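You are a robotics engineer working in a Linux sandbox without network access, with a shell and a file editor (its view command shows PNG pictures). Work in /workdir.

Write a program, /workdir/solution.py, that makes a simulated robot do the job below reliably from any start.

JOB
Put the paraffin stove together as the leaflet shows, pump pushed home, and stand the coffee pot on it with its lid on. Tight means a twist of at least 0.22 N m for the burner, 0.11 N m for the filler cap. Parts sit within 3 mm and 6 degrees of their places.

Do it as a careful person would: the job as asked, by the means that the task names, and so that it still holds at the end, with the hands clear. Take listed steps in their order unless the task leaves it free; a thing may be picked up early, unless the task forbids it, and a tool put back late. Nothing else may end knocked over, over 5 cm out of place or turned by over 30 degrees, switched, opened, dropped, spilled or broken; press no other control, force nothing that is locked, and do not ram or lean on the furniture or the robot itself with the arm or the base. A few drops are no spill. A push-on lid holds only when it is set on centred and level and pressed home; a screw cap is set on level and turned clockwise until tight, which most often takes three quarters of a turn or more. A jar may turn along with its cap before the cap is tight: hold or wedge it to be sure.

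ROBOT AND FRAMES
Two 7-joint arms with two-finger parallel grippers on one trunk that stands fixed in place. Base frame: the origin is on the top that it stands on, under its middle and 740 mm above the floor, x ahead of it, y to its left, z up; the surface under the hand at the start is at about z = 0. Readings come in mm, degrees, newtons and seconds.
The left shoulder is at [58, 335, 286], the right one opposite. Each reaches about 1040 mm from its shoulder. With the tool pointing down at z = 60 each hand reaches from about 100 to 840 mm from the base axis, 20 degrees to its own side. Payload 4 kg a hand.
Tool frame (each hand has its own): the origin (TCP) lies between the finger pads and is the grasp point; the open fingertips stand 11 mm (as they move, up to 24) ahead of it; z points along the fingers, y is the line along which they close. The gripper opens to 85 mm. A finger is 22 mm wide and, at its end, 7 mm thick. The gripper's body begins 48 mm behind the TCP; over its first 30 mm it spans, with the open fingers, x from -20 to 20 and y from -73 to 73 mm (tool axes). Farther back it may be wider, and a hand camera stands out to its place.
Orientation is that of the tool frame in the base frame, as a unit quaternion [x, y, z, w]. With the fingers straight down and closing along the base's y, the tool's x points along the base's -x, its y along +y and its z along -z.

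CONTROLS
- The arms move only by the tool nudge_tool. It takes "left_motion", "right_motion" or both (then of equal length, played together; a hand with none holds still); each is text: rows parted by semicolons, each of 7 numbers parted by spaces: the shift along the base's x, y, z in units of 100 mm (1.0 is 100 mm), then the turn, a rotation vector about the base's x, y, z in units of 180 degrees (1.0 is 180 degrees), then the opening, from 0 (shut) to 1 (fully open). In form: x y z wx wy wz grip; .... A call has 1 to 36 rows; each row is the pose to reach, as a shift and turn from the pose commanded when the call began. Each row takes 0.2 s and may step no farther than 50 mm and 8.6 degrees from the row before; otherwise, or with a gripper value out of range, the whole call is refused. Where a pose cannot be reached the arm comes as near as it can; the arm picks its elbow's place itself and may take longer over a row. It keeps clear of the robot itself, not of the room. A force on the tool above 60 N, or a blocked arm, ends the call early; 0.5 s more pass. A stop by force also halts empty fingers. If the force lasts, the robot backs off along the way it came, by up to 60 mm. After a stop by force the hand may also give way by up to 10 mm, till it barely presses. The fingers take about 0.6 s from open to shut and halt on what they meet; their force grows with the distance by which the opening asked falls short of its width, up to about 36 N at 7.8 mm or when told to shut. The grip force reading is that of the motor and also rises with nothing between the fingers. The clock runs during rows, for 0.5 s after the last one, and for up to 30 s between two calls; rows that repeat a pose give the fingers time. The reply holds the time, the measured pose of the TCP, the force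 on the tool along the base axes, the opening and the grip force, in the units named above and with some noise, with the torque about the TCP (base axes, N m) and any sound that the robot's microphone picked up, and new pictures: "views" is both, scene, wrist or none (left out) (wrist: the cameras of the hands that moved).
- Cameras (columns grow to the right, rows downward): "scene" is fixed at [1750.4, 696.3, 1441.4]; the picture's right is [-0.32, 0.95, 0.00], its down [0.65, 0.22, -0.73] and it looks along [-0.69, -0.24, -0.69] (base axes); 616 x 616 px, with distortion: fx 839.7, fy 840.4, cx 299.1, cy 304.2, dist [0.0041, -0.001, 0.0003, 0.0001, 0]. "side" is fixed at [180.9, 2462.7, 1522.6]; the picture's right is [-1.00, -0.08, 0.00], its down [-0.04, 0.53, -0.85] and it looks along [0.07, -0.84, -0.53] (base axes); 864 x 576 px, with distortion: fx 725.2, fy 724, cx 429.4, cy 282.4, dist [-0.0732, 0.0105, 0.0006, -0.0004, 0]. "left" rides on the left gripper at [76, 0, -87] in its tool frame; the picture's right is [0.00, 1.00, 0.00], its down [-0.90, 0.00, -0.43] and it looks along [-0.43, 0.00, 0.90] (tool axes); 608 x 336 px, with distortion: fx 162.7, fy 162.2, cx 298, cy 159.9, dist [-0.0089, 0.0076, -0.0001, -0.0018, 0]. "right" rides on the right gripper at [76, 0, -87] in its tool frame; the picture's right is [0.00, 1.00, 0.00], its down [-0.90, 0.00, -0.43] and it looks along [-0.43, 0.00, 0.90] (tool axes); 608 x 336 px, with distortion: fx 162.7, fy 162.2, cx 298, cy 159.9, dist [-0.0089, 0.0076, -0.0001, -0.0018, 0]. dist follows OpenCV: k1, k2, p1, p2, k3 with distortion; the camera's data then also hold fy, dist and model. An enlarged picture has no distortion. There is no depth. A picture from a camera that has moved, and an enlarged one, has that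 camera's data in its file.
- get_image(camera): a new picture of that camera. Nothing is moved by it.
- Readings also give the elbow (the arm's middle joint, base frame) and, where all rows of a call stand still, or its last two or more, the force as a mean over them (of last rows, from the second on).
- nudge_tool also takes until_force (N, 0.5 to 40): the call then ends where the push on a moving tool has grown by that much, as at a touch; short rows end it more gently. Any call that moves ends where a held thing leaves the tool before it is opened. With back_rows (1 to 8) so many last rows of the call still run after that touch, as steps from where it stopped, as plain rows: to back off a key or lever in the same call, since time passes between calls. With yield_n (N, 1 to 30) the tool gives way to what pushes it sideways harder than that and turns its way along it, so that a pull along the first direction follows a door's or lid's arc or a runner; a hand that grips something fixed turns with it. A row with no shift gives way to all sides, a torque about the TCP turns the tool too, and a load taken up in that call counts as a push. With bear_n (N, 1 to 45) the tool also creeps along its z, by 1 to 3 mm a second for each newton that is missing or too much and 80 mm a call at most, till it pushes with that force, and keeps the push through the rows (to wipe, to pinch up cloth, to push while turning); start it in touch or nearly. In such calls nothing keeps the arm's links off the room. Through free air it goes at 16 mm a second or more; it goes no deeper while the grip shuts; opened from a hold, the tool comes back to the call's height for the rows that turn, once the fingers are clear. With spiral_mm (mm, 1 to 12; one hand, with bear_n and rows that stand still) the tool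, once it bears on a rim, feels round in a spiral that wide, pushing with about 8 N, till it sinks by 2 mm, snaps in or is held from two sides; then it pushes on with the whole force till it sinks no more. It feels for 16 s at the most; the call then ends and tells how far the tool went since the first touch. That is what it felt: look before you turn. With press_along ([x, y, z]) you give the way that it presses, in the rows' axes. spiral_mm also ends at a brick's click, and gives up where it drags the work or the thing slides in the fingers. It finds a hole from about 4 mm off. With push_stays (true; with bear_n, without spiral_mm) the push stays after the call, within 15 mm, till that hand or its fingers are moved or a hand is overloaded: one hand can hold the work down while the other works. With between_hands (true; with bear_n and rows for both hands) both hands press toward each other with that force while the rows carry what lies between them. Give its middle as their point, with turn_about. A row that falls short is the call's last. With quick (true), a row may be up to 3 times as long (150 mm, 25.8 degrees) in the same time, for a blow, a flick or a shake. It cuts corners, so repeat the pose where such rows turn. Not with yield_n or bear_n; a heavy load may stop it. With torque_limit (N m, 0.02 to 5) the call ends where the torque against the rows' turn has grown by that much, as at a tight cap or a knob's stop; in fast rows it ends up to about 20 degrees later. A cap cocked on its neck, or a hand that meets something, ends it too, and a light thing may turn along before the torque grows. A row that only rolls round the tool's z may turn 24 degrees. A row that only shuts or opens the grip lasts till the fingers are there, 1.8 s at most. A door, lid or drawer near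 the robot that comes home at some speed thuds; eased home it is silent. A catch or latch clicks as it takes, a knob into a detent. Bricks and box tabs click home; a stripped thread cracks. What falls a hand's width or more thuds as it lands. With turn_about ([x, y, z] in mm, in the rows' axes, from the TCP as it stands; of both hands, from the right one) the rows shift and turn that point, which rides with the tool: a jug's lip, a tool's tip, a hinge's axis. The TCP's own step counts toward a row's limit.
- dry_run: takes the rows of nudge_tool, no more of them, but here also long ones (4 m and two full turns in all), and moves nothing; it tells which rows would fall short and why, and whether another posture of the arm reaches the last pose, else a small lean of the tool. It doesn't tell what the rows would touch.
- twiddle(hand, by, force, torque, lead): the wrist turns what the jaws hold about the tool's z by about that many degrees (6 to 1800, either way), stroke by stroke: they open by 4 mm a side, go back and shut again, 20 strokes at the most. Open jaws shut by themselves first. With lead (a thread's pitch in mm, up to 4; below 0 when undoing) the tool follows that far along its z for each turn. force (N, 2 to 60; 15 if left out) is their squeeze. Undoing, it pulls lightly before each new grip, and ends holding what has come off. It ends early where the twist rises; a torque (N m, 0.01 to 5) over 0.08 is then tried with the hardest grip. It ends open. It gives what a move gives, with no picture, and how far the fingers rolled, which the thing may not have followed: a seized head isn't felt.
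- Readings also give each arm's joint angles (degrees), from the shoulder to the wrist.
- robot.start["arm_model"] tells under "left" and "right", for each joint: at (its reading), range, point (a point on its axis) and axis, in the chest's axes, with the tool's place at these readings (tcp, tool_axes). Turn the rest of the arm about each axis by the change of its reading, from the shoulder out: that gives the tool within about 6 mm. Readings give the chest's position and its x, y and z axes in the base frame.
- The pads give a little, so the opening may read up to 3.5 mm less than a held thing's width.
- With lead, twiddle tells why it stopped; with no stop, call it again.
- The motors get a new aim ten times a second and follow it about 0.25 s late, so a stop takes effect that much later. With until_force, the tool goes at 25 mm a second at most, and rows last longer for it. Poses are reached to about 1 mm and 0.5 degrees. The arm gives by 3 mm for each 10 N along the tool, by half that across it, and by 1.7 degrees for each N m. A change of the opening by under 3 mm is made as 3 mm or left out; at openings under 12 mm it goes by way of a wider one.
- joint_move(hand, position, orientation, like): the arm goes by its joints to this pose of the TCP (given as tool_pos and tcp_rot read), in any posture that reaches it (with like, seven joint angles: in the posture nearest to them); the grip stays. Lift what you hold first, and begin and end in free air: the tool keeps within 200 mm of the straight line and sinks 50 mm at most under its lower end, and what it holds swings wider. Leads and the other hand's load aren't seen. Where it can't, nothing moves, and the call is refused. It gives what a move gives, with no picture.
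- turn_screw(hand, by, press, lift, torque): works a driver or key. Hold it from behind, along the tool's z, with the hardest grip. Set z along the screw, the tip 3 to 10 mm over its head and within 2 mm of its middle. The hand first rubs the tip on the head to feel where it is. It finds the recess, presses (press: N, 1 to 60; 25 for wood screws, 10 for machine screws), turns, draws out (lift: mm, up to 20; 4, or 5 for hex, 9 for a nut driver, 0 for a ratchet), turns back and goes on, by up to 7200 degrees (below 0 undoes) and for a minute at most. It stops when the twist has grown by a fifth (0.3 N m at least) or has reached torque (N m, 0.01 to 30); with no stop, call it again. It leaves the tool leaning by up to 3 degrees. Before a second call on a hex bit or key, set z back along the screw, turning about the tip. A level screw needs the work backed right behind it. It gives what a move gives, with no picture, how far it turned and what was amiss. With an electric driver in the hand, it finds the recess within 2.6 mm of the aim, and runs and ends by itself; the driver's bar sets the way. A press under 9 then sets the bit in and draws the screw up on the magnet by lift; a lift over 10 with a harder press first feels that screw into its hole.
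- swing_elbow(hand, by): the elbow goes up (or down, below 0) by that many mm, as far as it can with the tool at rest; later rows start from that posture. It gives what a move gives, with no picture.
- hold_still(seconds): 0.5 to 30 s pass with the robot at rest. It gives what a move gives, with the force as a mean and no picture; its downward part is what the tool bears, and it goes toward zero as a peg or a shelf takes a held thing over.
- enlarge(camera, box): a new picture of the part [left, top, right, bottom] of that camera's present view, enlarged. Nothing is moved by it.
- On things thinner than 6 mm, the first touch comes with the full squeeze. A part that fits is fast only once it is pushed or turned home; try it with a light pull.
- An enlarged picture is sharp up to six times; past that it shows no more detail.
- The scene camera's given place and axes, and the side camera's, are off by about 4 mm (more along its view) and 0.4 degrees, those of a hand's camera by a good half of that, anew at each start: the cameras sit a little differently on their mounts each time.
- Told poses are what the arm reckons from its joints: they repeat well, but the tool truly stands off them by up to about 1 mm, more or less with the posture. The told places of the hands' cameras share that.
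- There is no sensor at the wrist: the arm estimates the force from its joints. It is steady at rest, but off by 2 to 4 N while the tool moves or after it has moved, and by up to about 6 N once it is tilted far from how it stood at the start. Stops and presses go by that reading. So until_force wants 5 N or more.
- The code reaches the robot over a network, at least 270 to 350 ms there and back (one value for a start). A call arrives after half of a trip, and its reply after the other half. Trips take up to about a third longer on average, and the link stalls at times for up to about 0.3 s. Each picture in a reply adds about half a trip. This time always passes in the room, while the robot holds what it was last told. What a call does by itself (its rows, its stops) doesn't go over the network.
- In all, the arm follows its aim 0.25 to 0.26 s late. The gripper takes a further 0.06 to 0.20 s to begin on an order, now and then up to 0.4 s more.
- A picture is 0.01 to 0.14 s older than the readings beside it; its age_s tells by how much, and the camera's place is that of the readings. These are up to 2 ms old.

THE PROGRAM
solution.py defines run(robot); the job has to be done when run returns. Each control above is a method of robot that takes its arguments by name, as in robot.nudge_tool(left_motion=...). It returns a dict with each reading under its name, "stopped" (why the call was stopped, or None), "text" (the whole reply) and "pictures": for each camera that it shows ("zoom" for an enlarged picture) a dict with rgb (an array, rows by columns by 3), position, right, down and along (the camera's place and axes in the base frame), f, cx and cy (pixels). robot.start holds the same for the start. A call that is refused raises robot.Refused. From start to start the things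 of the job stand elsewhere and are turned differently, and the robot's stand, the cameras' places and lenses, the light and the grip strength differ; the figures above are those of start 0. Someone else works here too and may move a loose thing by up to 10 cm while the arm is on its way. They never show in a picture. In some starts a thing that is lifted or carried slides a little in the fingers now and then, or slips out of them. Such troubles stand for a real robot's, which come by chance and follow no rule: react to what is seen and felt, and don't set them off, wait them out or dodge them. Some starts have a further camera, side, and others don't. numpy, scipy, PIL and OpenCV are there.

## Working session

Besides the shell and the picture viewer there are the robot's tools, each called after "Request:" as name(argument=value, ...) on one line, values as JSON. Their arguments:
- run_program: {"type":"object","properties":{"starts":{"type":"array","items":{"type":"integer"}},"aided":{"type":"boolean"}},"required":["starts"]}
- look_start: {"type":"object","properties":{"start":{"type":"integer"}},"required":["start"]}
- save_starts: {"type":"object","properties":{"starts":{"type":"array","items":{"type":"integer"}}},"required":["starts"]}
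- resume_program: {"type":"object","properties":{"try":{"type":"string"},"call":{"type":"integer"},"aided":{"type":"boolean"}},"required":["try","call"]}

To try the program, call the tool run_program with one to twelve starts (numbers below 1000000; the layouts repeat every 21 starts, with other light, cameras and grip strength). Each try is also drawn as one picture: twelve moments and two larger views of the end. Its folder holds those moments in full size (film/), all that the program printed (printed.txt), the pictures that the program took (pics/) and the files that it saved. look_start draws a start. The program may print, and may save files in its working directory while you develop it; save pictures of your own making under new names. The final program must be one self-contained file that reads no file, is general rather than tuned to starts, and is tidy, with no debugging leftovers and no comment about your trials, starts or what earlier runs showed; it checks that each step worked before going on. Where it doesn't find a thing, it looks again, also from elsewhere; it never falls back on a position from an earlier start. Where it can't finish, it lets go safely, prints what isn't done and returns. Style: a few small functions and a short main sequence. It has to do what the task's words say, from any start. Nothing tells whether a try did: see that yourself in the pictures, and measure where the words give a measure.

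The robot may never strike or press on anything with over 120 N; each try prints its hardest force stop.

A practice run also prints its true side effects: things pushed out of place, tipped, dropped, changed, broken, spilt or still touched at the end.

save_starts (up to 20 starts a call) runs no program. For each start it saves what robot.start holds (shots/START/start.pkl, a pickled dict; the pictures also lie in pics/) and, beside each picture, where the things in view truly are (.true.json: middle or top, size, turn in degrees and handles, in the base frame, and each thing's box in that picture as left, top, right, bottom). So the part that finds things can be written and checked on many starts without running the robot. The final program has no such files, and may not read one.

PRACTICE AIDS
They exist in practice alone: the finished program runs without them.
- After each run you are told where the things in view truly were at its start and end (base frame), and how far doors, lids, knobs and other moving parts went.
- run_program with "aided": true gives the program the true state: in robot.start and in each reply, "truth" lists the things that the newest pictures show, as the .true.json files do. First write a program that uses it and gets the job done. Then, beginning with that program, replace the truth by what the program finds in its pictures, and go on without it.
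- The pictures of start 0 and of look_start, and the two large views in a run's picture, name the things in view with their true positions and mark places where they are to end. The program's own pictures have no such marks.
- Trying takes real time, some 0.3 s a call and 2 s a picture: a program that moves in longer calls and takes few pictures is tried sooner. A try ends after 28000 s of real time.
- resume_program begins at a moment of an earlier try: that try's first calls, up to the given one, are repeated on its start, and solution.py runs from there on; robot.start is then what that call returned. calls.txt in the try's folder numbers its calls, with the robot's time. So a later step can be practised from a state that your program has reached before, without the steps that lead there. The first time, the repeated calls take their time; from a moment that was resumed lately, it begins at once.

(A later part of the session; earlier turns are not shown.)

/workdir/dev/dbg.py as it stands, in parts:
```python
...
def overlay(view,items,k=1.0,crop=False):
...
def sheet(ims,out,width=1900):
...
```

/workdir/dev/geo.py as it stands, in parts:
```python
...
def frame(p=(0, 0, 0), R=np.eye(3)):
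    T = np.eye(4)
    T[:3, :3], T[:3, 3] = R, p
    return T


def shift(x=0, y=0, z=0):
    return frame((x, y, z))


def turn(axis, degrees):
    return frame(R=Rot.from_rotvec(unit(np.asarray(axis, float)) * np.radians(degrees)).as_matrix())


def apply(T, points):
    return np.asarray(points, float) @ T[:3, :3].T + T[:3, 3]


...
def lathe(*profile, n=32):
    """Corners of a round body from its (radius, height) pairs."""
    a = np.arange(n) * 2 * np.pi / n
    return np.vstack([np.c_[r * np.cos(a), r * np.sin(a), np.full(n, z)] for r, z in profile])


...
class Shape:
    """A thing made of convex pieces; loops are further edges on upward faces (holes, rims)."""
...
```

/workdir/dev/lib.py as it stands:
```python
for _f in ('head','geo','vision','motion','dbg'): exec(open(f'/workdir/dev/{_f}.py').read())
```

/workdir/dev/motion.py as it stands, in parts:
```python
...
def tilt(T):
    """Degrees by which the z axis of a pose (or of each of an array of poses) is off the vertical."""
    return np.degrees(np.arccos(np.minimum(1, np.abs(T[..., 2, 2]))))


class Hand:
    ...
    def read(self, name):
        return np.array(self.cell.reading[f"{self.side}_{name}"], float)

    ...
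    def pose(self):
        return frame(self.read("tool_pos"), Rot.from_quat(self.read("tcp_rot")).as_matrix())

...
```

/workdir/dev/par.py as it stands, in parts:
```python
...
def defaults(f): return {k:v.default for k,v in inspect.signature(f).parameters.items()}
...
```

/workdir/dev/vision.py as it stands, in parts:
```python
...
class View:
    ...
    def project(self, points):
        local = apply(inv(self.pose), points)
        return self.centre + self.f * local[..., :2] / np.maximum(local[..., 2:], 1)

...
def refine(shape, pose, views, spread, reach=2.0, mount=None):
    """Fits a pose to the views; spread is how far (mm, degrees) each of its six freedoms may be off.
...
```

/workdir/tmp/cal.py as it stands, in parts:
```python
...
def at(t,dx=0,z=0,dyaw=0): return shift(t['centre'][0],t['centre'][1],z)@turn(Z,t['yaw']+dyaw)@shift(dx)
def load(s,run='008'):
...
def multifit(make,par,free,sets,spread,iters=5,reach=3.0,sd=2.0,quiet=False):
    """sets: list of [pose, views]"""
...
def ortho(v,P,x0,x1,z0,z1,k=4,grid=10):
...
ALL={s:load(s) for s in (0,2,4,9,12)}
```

View /workdir/tmp/a.png

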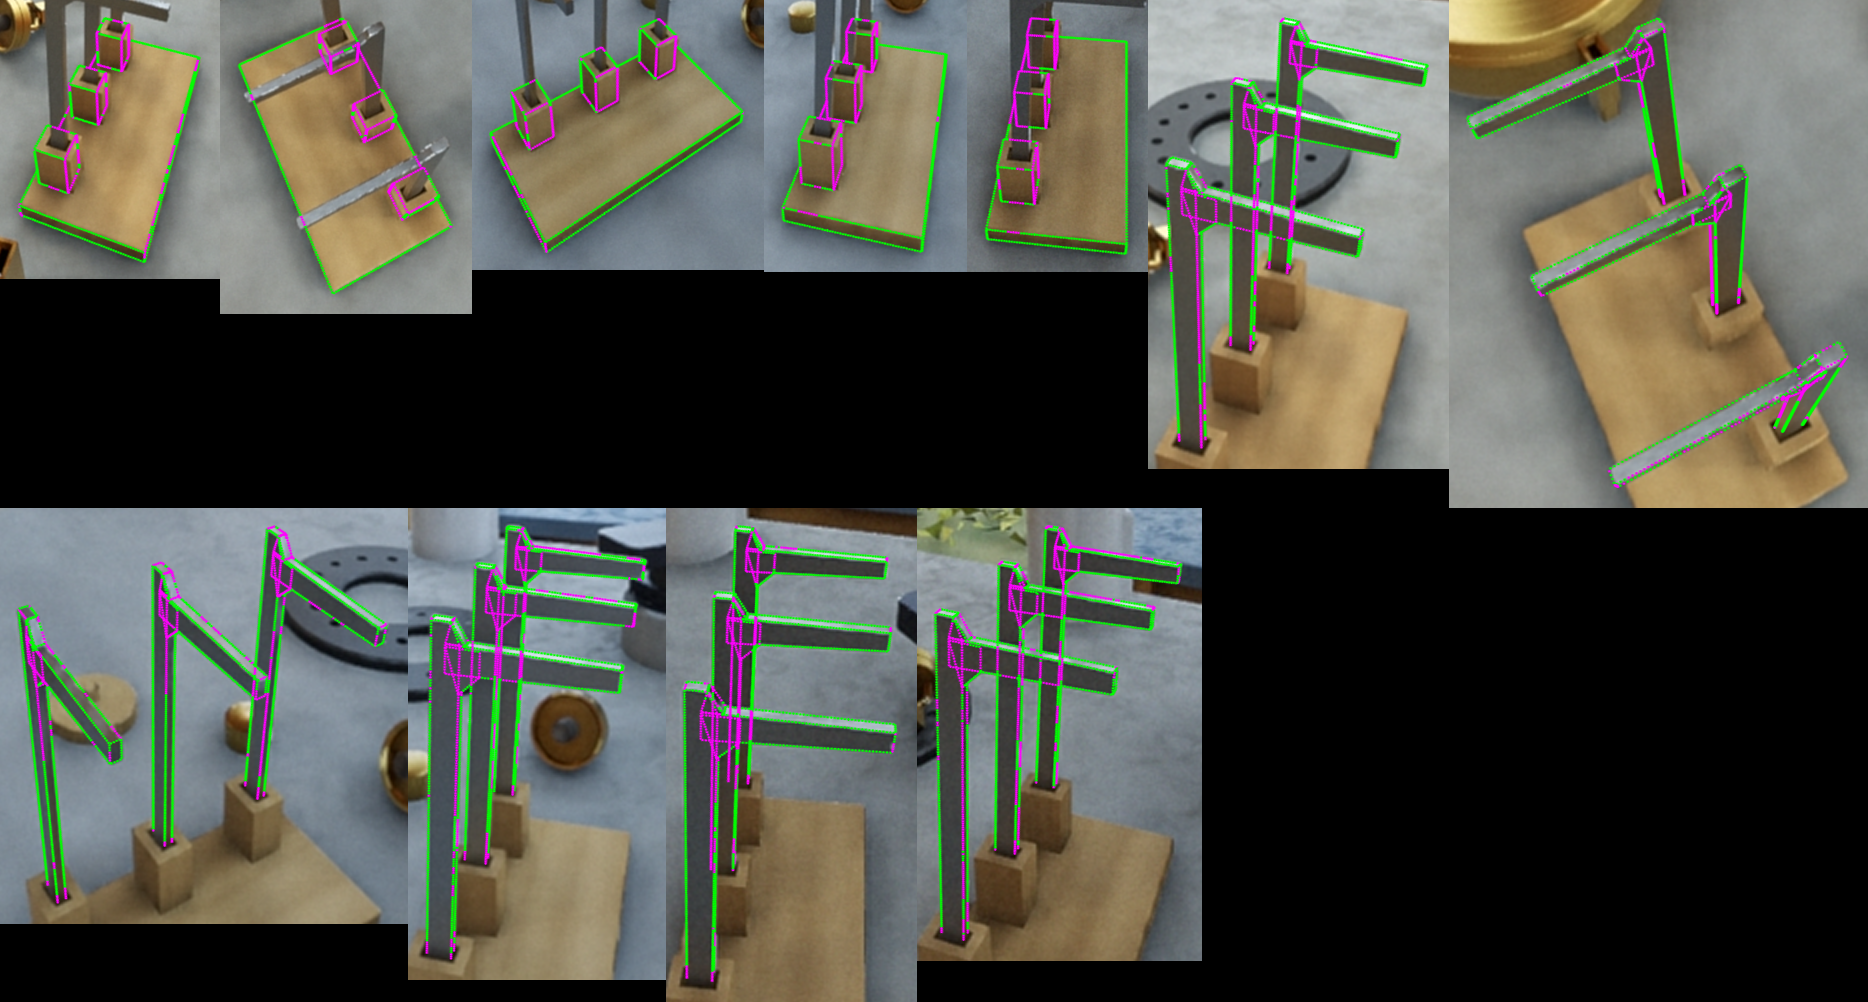

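```bash
cd /workdir && cat > tmp/f5.py <<'E'
exec(open('tmp/cal.py').read())
ims=[]
def crop(v,P,r,k):
    c=v.project(P); s=v.f/norm(P-v.pose[:3,3])*r
    a=np.maximum(c-s,0).astype(int); b=(c+s).astype(int); im=v.rgb[a[1]:b[1],a[0]:b[0],::-1][::-1,::-1]
    return cv2.resize(im,None,fx=k/(2*s),fy=k/(2*s),interpolation=cv2.INTER_CUBIC)
for s,(T,V,M) in ALL.items():
    print(s,T['burner'])
    if s in(0,2,4,9): ims+=[crop(v,np.array(T['burner']['centre']),38,310) for v in V['burner']]
for k,n,r in (('cup','spirit cup',30),('filler','filler cap',20),('large','large burner cap',27),('small','small burner cap',18)):
    ims+=[crop(V[k][0],np.array(T[n]['centre']),r,310) for s,(T,V,M) in ALL.items() if k in V][:3]; print(ALL[2][0][n])
sheet(ims,'tmp/a.png')
E
python3 tmp/f5.py
```

```text
0 {'name': 'burner', 'centre': [537.0, 418.0, 20.0], 'size': [48.0, 48.0, 58.0], 'yaw': 13.0, 'tilt': 68, 'foot_top_z': [-13.0, 53.0]}
2 {'name': 'burner', 'centre': [160.0, 84.0, 20.0], 'size': [48.0, 48.0, 58.0], 'yaw': -41.0, 'tilt': 68, 'foot_top_z': [-21.0, 61.0]}
4 {'name': 'burner', 'centre': [236.0, -148.0, 30.0], 'size': [48.0, 48.0, 58.0], 'yaw': 86.0, 'tilt': 68, 'foot_top_z': [-3.0, 63.0]}
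9 {'name': 'burner', 'centre': [554.0, -180.0, 20.0], 'size': [48.0, 48.0, 58.0], 'yaw': 93.0, 'tilt': 68, 'foot_top_z': [-13.0, 53.0]}
12 {'name': 'burner', 'centre': [148.0, -175.0, 23.0], 'size': [48.0, 48.0, 58.0], 'yaw': -77.0, 'tilt': 87, 'foot_top_z': [-7.0, 52.0]}
{'name': 'spirit cup', 'centre': [277.0, 362.0, 7.0], 'size': [51.0, 51.0, 14.0], 'yaw': -116.0, 'tilt': 0, 'foot_top_z': [0.0, 14.0]}
{'name': 'filler cap', 'centre': [266.0, 68.0, 9.0], 'size': [27.0, 27.0, 18.0], 'yaw': -48.0, 'tilt': 0, 'foot_top_z': [0.0, 18.0]}
{'name': 'large burner cap', 'centre': [507.0, 357.0, 14.0], 'size': [40.0, 40.0, 28.0], 'yaw': -104.0, 'tilt': 0, 'foot_top_z': [0.0, 28.0]}
{'name': 'small burner cap', 'centre': [691.0, 517.0, 10.0], 'size': [23.0, 23.0, 20.0], 'yaw': -154.0, 'tilt': 0, 'foot_top_z': [0.0, 20.0]}
```

View /workdir/tmp/a.png

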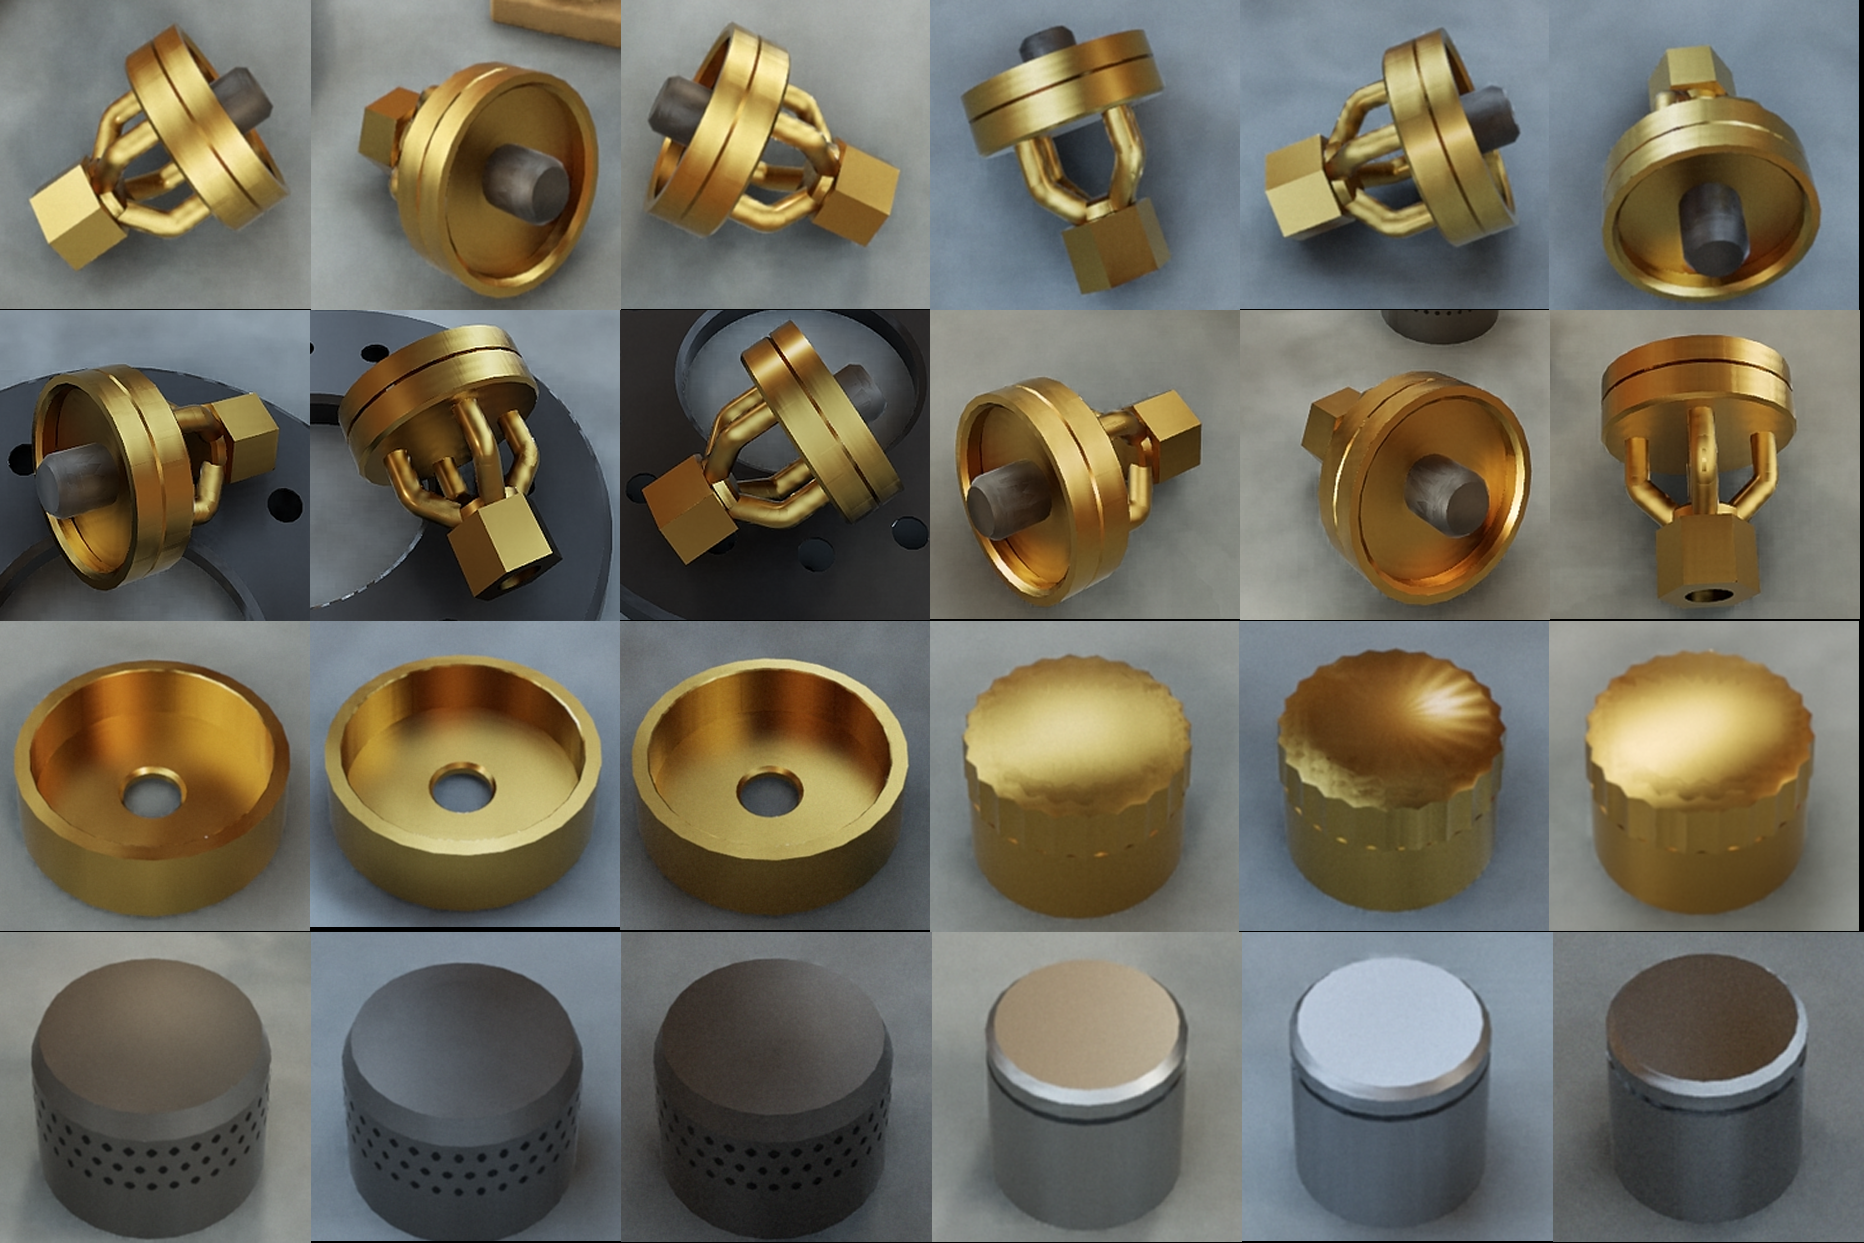

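```bash
cd /workdir && cat > tmp/f5.py <<'E'
exec(open('tmp/cal.py').read())
def m_burner(n=10.3,n0=0,nh=15,R=24,h0=33,g=41.5,h1=48,Ri=21,rp=6.7,hp=58,c=1.5,cz=1.5): return Shape([lathe((n,n0),(n,nh)),lathe((R,h0),(R,g)),lathe((R,g),(R,h1)),lathe((rp,h0+5),(rp,hp-cz),(rp-c,hp),n=16)],[lathe((Ri,h1))],step=1)
ims=[]
S=m_burner(); sets=[]
for s,(T,V,M) in ALL.items():
    t=T['burner']; r=[refine(S,frame(t['centre'])@turn(Z,a)@turn(Y,t['tilt'])@shift(z=-29),V['burner'],[3,3,3,10,10,0],6) for a in range(0,360,20)]
    P,sc=max(r,key=lambda x:x[1]); sets.append([P,V['burner']])
p=multifit(m_burner,defaults(m_burner),[k for k in defaults(m_burner) if k!='hp'],sets,[2,2,2,3,3,0],iters=6)
for st,(T,V,M) in zip(sets,ALL.values()): print(apply(st[0],[0,0,29]),T['burner']['centre'],tilt(st[0]),apply(st[0],m_burner(**p).corners)[:,2].min())
ims+=[overlay(v,[(m_burner(**p),st[0])],1.6,True) for st in sets[:2] for v in st[1]]
def m_cup(R=25.5,h=14,Ri=22.3,rh=5.8,zf=3): return Shape([lathe((R,0),(R,h))],[lathe((Ri,h))],step=1)
def m_small(R=11.3,h=20,r=10,z=18.5): return Shape([lathe((R,0),(R,z),(r,h))],[lathe((r,h+.01))],step=1)
def m_large(R=19.7,h=28,r=18,z=24,h2=26.5): return Shape([lathe((R,0),(R,z),(r,h2),(3,h))],step=1)
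def m_filler(R=13,R2=13.3,h=16,z=9,h2=18): return Shape([lathe((R,0),(R2,z),(R2,h),(5,h2))],step=1)
def m_lid(rb=36,R=44,z0=9.5,z1=11.2,r1=30,z3=18,r2=8,z2=23,rk=11,k0=30.4,k1=38,rt=8,h=41): return Shape([lathe((rb,0),(rb,z0)),lathe((R,z0),(R,z1),(r1,z3),(r2,z2)),lathe((4.5,20),(4.5,k0),n=12),lathe((rk,k0),(rk,k1),(rt,h))],step=1)
def m_ring(R=80,h=10,Ri=35,c=1): return Shape([lathe((R,0),(R,h),n=48)],[lathe((Ri,h))])
for k,n,m,free in (('cup','spirit cup',m_cup,'R h Ri'),('filler','filler cap',m_filler,'R R2 h'),('large','large burner cap',m_large,'R r z h2'),('small','small burner cap',m_small,'R h r z'),('lid','coffee pot lid',m_lid,'R z0 z1 r1 z3 rk k0 k1 rt h'),('peg','burner peg',m_peg,'R h r h2'),('ring','pot ring',m_ring,'R h Ri')):
    sets=[[at(T[n]),V[k],at(T[n])] for T,V,M in ALL.values() if k in V]; print(k)
    p=multifit(m,defaults(m),free.split(),sets,[2,2,0,0,0,0],iters=6); print('  off',np.array([st[0][:2,3]-st[2][:2,3] for st in sets]).round(1).tolist())
    ims+=[overlay(st[1][0],[(m(**p),st[0])],1.2,True) for st in sets[:2]]
sheet(ims,'tmp/a.png')
E
python3 tmp/f5.py
```

```text
scores [0.57 0.64 0.61 0.65 0.62]
n=10.34(0.06) n0=0.13(0.11) nh=16.60(0.12) R=23.44(0.03) h0=35.71(0.09) g=43.76(0.08) h1=49.89(0.08) Ri=21.54(0.06) rp=7.04(0.08) c=1.42(0.12) cz=2.37(0.42)
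[536.34 418.52  19.47] [537.0, 418.0, 20.0] 68.58266088734455 -0.6886438553744192
[160.7   84.27  19.92] [160.0, 84.0, 20.0] 68.45017077317672 -0.3043238771156265
[ 236.53 -147.38   32.74] [236.0, -148.0, 30.0] 68.01945466315895 12.343699168344028
[ 554.78 -180.25   19.76] [554.0, -180.0, 20.0] 68.33054389230875 -0.485596633504894
[ 148.07 -174.65   22.62] [148.0, -175.0, 23.0] 87.99564647381888 -0.5766080841721788
cup
scores [0.7  0.74 0.71 0.74 0.73]
R=25.15(0.06) h=13.60(0.13) Ri=22.27(0.07)
  off [[0.2, -0.2], [-0.3, -0.2], [0.2, -0.8], [0.6, 1.1], [0.4, 0.4]]
filler
scores [0.69 0.71 0.7  0.7 ]
R=13.29(0.18) R2=13.57(0.07) h=17.22(0.27)
  off [[0.1, 1.1], [-0.1, 0.2], [-0.5, -0.1], [0.8, -0.5]]
large
scores [0.7  0.7  0.64 0.75 0.76]
R=19.55(0.08) r=18.05(0.07) z=22.31(0.56) h2=26.15(0.15)
  off [[-0.5, -0.5], [-0.8, -0.4], [0.4, -0.2], [-0.2, 0.3], [0.8, -0.2]]
small
scores [0.69 0.68 0.67 0.73 0.69]
R=10.92(0.08) h=20.15(0.19) r=10.00(0.07) z=18.95(0.39)
  off [[0.6, 0.3], [-0.6, -0.4], [0.3, -0.2], [-0.4, 0.3], [0.3, 1.1]]
lid
scores [0.81 0.8  0.8  0.79 0.81]
R=44.13(0.18) z0=10.73(0.77) z1=10.82(0.76) r1=30.00(2.00) z3=18.00(2.00) rk=10.94(0.10) k0=29.85(0.62) k1=37.85(0.60) rt=7.87(1.23) h=41.08(1.17)
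  off [[0.6, -1.1], [-0.4, -0.4], [0.7, -0.1], [0.2, 0.9], [-0.3, -0.7]]
peg
scores [0.69 0.71 0.68 0.72 0.73]
R=27.23(0.06) h=10.15(0.13) r=4.50(0.08) h2=21.13(0.23)
  off [[-1.5, 1.8], [-0.6, -1.1], [-0.9, -1.3], [0.7, -0.9], [-0.1, -0.6]]
ring
scores [0.65 0.77 0.41 0.74 0.65]
R=80.15(0.05) h=7.98(0.07) Ri=34.08(0.06)
  off [[-2.1, 0.3], [-0.5, -0.2], [-0.2, 2.2], [0.7, 0.3], [-0.4, 0.6]]
```

View /workdir/tmp/a.png

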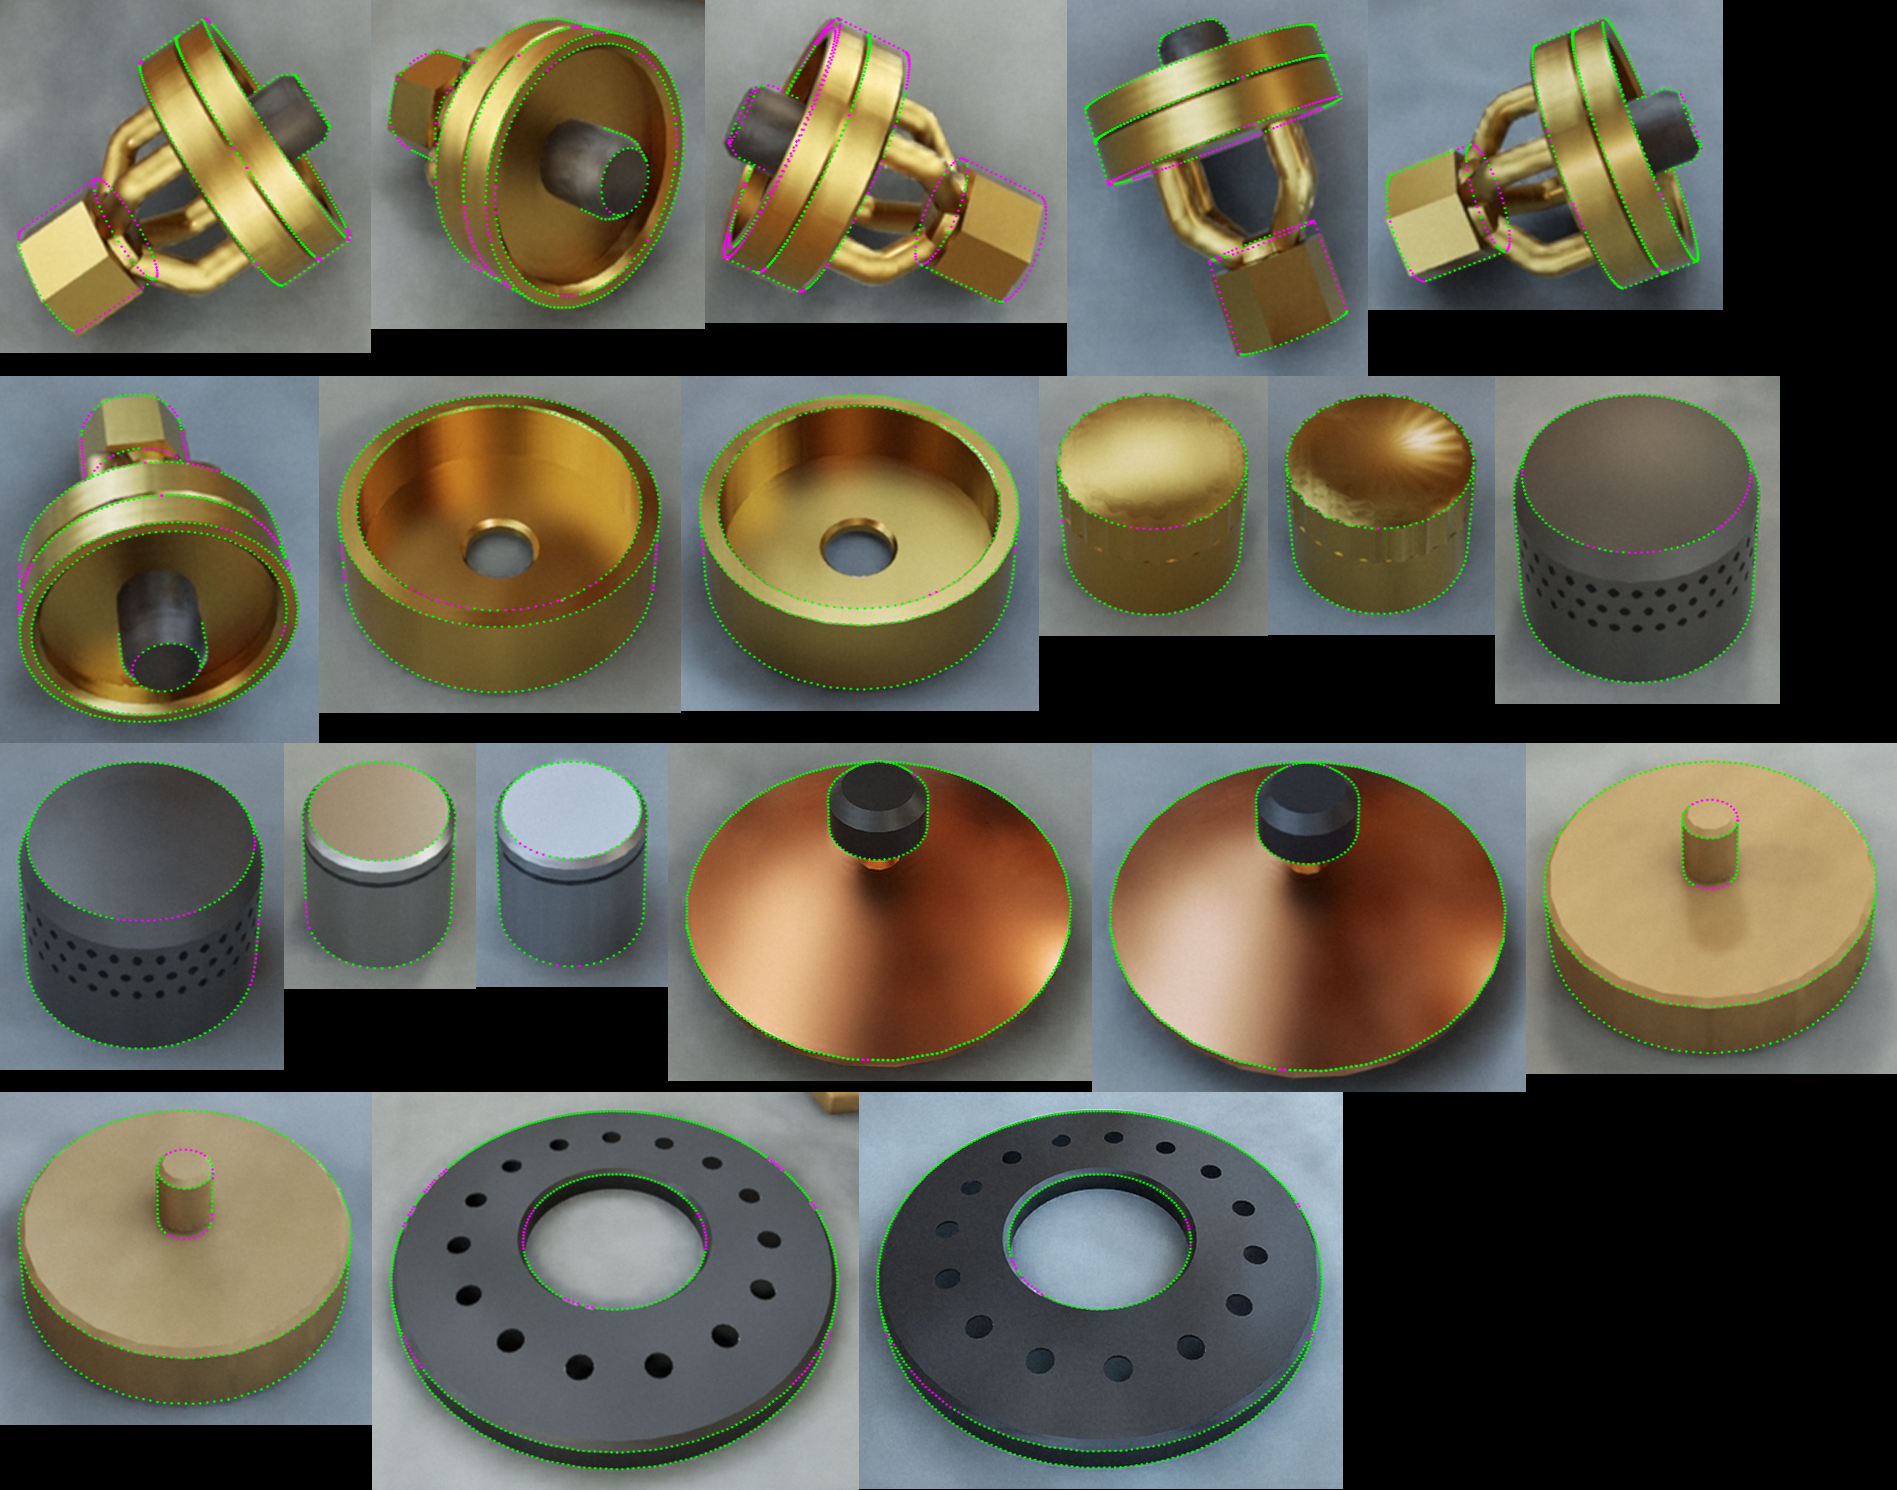

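```bash
cd /workdir
python3 -c "
exec(open('dev/lib.py').read())
A=pickle.load(open('tmp/allth.pkl','rb'))
for s in range(21):
    T=A[s]; t=T['stove tank']
    if 'burner peg' not in T: print(s,'tank',t['centre'][:2],t['yaw']); continue
    p=T['burner peg']; P=shift(*p['centre'][:2])@turn(Z,p['yaw']); f=lambda v: apply(inv(P),[*v[:2],0])[:2].round().astype(int)
    q=np.array([f(x['centre']) for k,x in T.items() if 'leaflet' not in k])
    print(s,'tank',t['centre'][:2],t['yaw'],'| tableyaw',p['yaw'],'L',f([60,330]),'R',f([60,-330]),'tank',f(t['centre']),'things',q.min(0),q.max(0),'leaflet',f(T['stove leaflet']['centre']) if 'stove leaflet' in T else '')
"
```

```text
0 tank [403.0, 166.0] -133.0 | tableyaw -135.0 L [ 269 -186] R [736 281] tank [143 173] things [-266 -115] [576 206] leaflet [407 431]
1 tank [234.0, 149.0] 179.0 | tableyaw -90.0 L [  15 -185] R [ 675 -185] tank [196 -11] things [-221  -43] [657 236] leaflet [386 420]
2 tank [567.0, 167.0] 159.0 | tableyaw 45.0 L [-30 396] R [-496  -71] tank [214 -78] things [-236  -78] [635 265] leaflet [423 424]
3 tank [405.0, 116.0] 56.0 | tableyaw 45.0 L [ 71 396] R [-396  -71] tank [163   1] things [-241 -158] [631 343] leaflet [368 397]
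4 tank [509.0, 225.0] 137.0 | tableyaw 45.0 L [-30 396] R [-496  -71] tank [214   4] things [-243 -138] [523 250] leaflet [317 426]
5 tank [373.0, 171.0] -142.0 | tableyaw -135.0 L [ 269 -235] R [736 231] tank [161  98] things [-268 -100] [585 299] leaflet [392 429]
6 tank [432.0, 141.0] 143.0 | tableyaw -135.0 L [ 269 -235] R [736 231] tank [140 161] things [-196 -123] [545 238] leaflet [330 445]
7 tank [376.0, 35.0] -1.0 | tableyaw -90.0 L [ -85 -185] R [ 575 -185] tank [210 131] things [-316  -86] [583 243] leaflet [356 439]
8 tank [244.0, 237.0] -161.0 | tableyaw -90.0 L [ 115 -185] R [ 775 -185] tank [208  -1] things [-269   -1] [630 298] leaflet [338 444]
9 tank [447.0, -33.0] -16.0 | tableyaw 0.0 L [-245  435] R [-245 -225] tank [142  72] things [-245 -134] [567 278] leaflet [379 399]
10 tank [409.0, 107.0] -85.0 | tableyaw -90.0 L [ -85 -185] R [ 575 -185] tank [138 164] things [-192 -104] [606 234] leaflet [324 421]
11 tank [316.0, 2.0] -110.0 | tableyaw -90.0 L [-185 -185] R [ 475 -185] tank [143  71] things [-295  -91] [631 288] leaflet [390 438]
12 tank [464.0, -3.0] -98.0 | tableyaw 0.0 L [-245  435] R [-245 -225] tank [159 102] things [-157 -126] [655 374] leaflet 
13 tank [553.0, -9.0] -18.0 | tableyaw 0.0 L [-345  435] R [-345 -225] tank [148  96] things [-190 -148] [597 268] leaflet 
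14 tank [299.0, 153.0] -91.0 | tableyaw -90.0 L [ -35 -135] R [ 625 -135] tank [142 104] things [-291 -112] [633 312] leaflet [464 396]
15 tank [333.0, 310.0] -95.0 | tableyaw -90.0 L [ 115 -185] R [ 775 -185] tank [135  88] things [-189 -126] [658 230] leaflet [326 428]
16 tank [310.0, 184.0] -96.0 | tableyaw -90.0 L [  15 -185] R [ 675 -185] tank [161  65] things [-308 -109] [655 214] leaflet [382 420]
17 tank [171.0, -87.0] -179.0
18 tank [348.0, 294.0] 126.0 | tableyaw 45.0 L [-30 396] R [-496  -71] tank [148 167] things [-240 -220] [647 247] leaflet [391 426]
19 tank [316.0, 2.0] -110.0 | tableyaw -90.0 L [-185 -185] R [ 475 -185] tank [143  71] things [-265  -24] [628 290] leaflet 
20 tank [466.0, 280.0] -61.0 | tableyaw 45.0 L [-30 396] R [-496  -71] tank [222  74] things [-293 -188] [661 252] leaflet [391 431]
```

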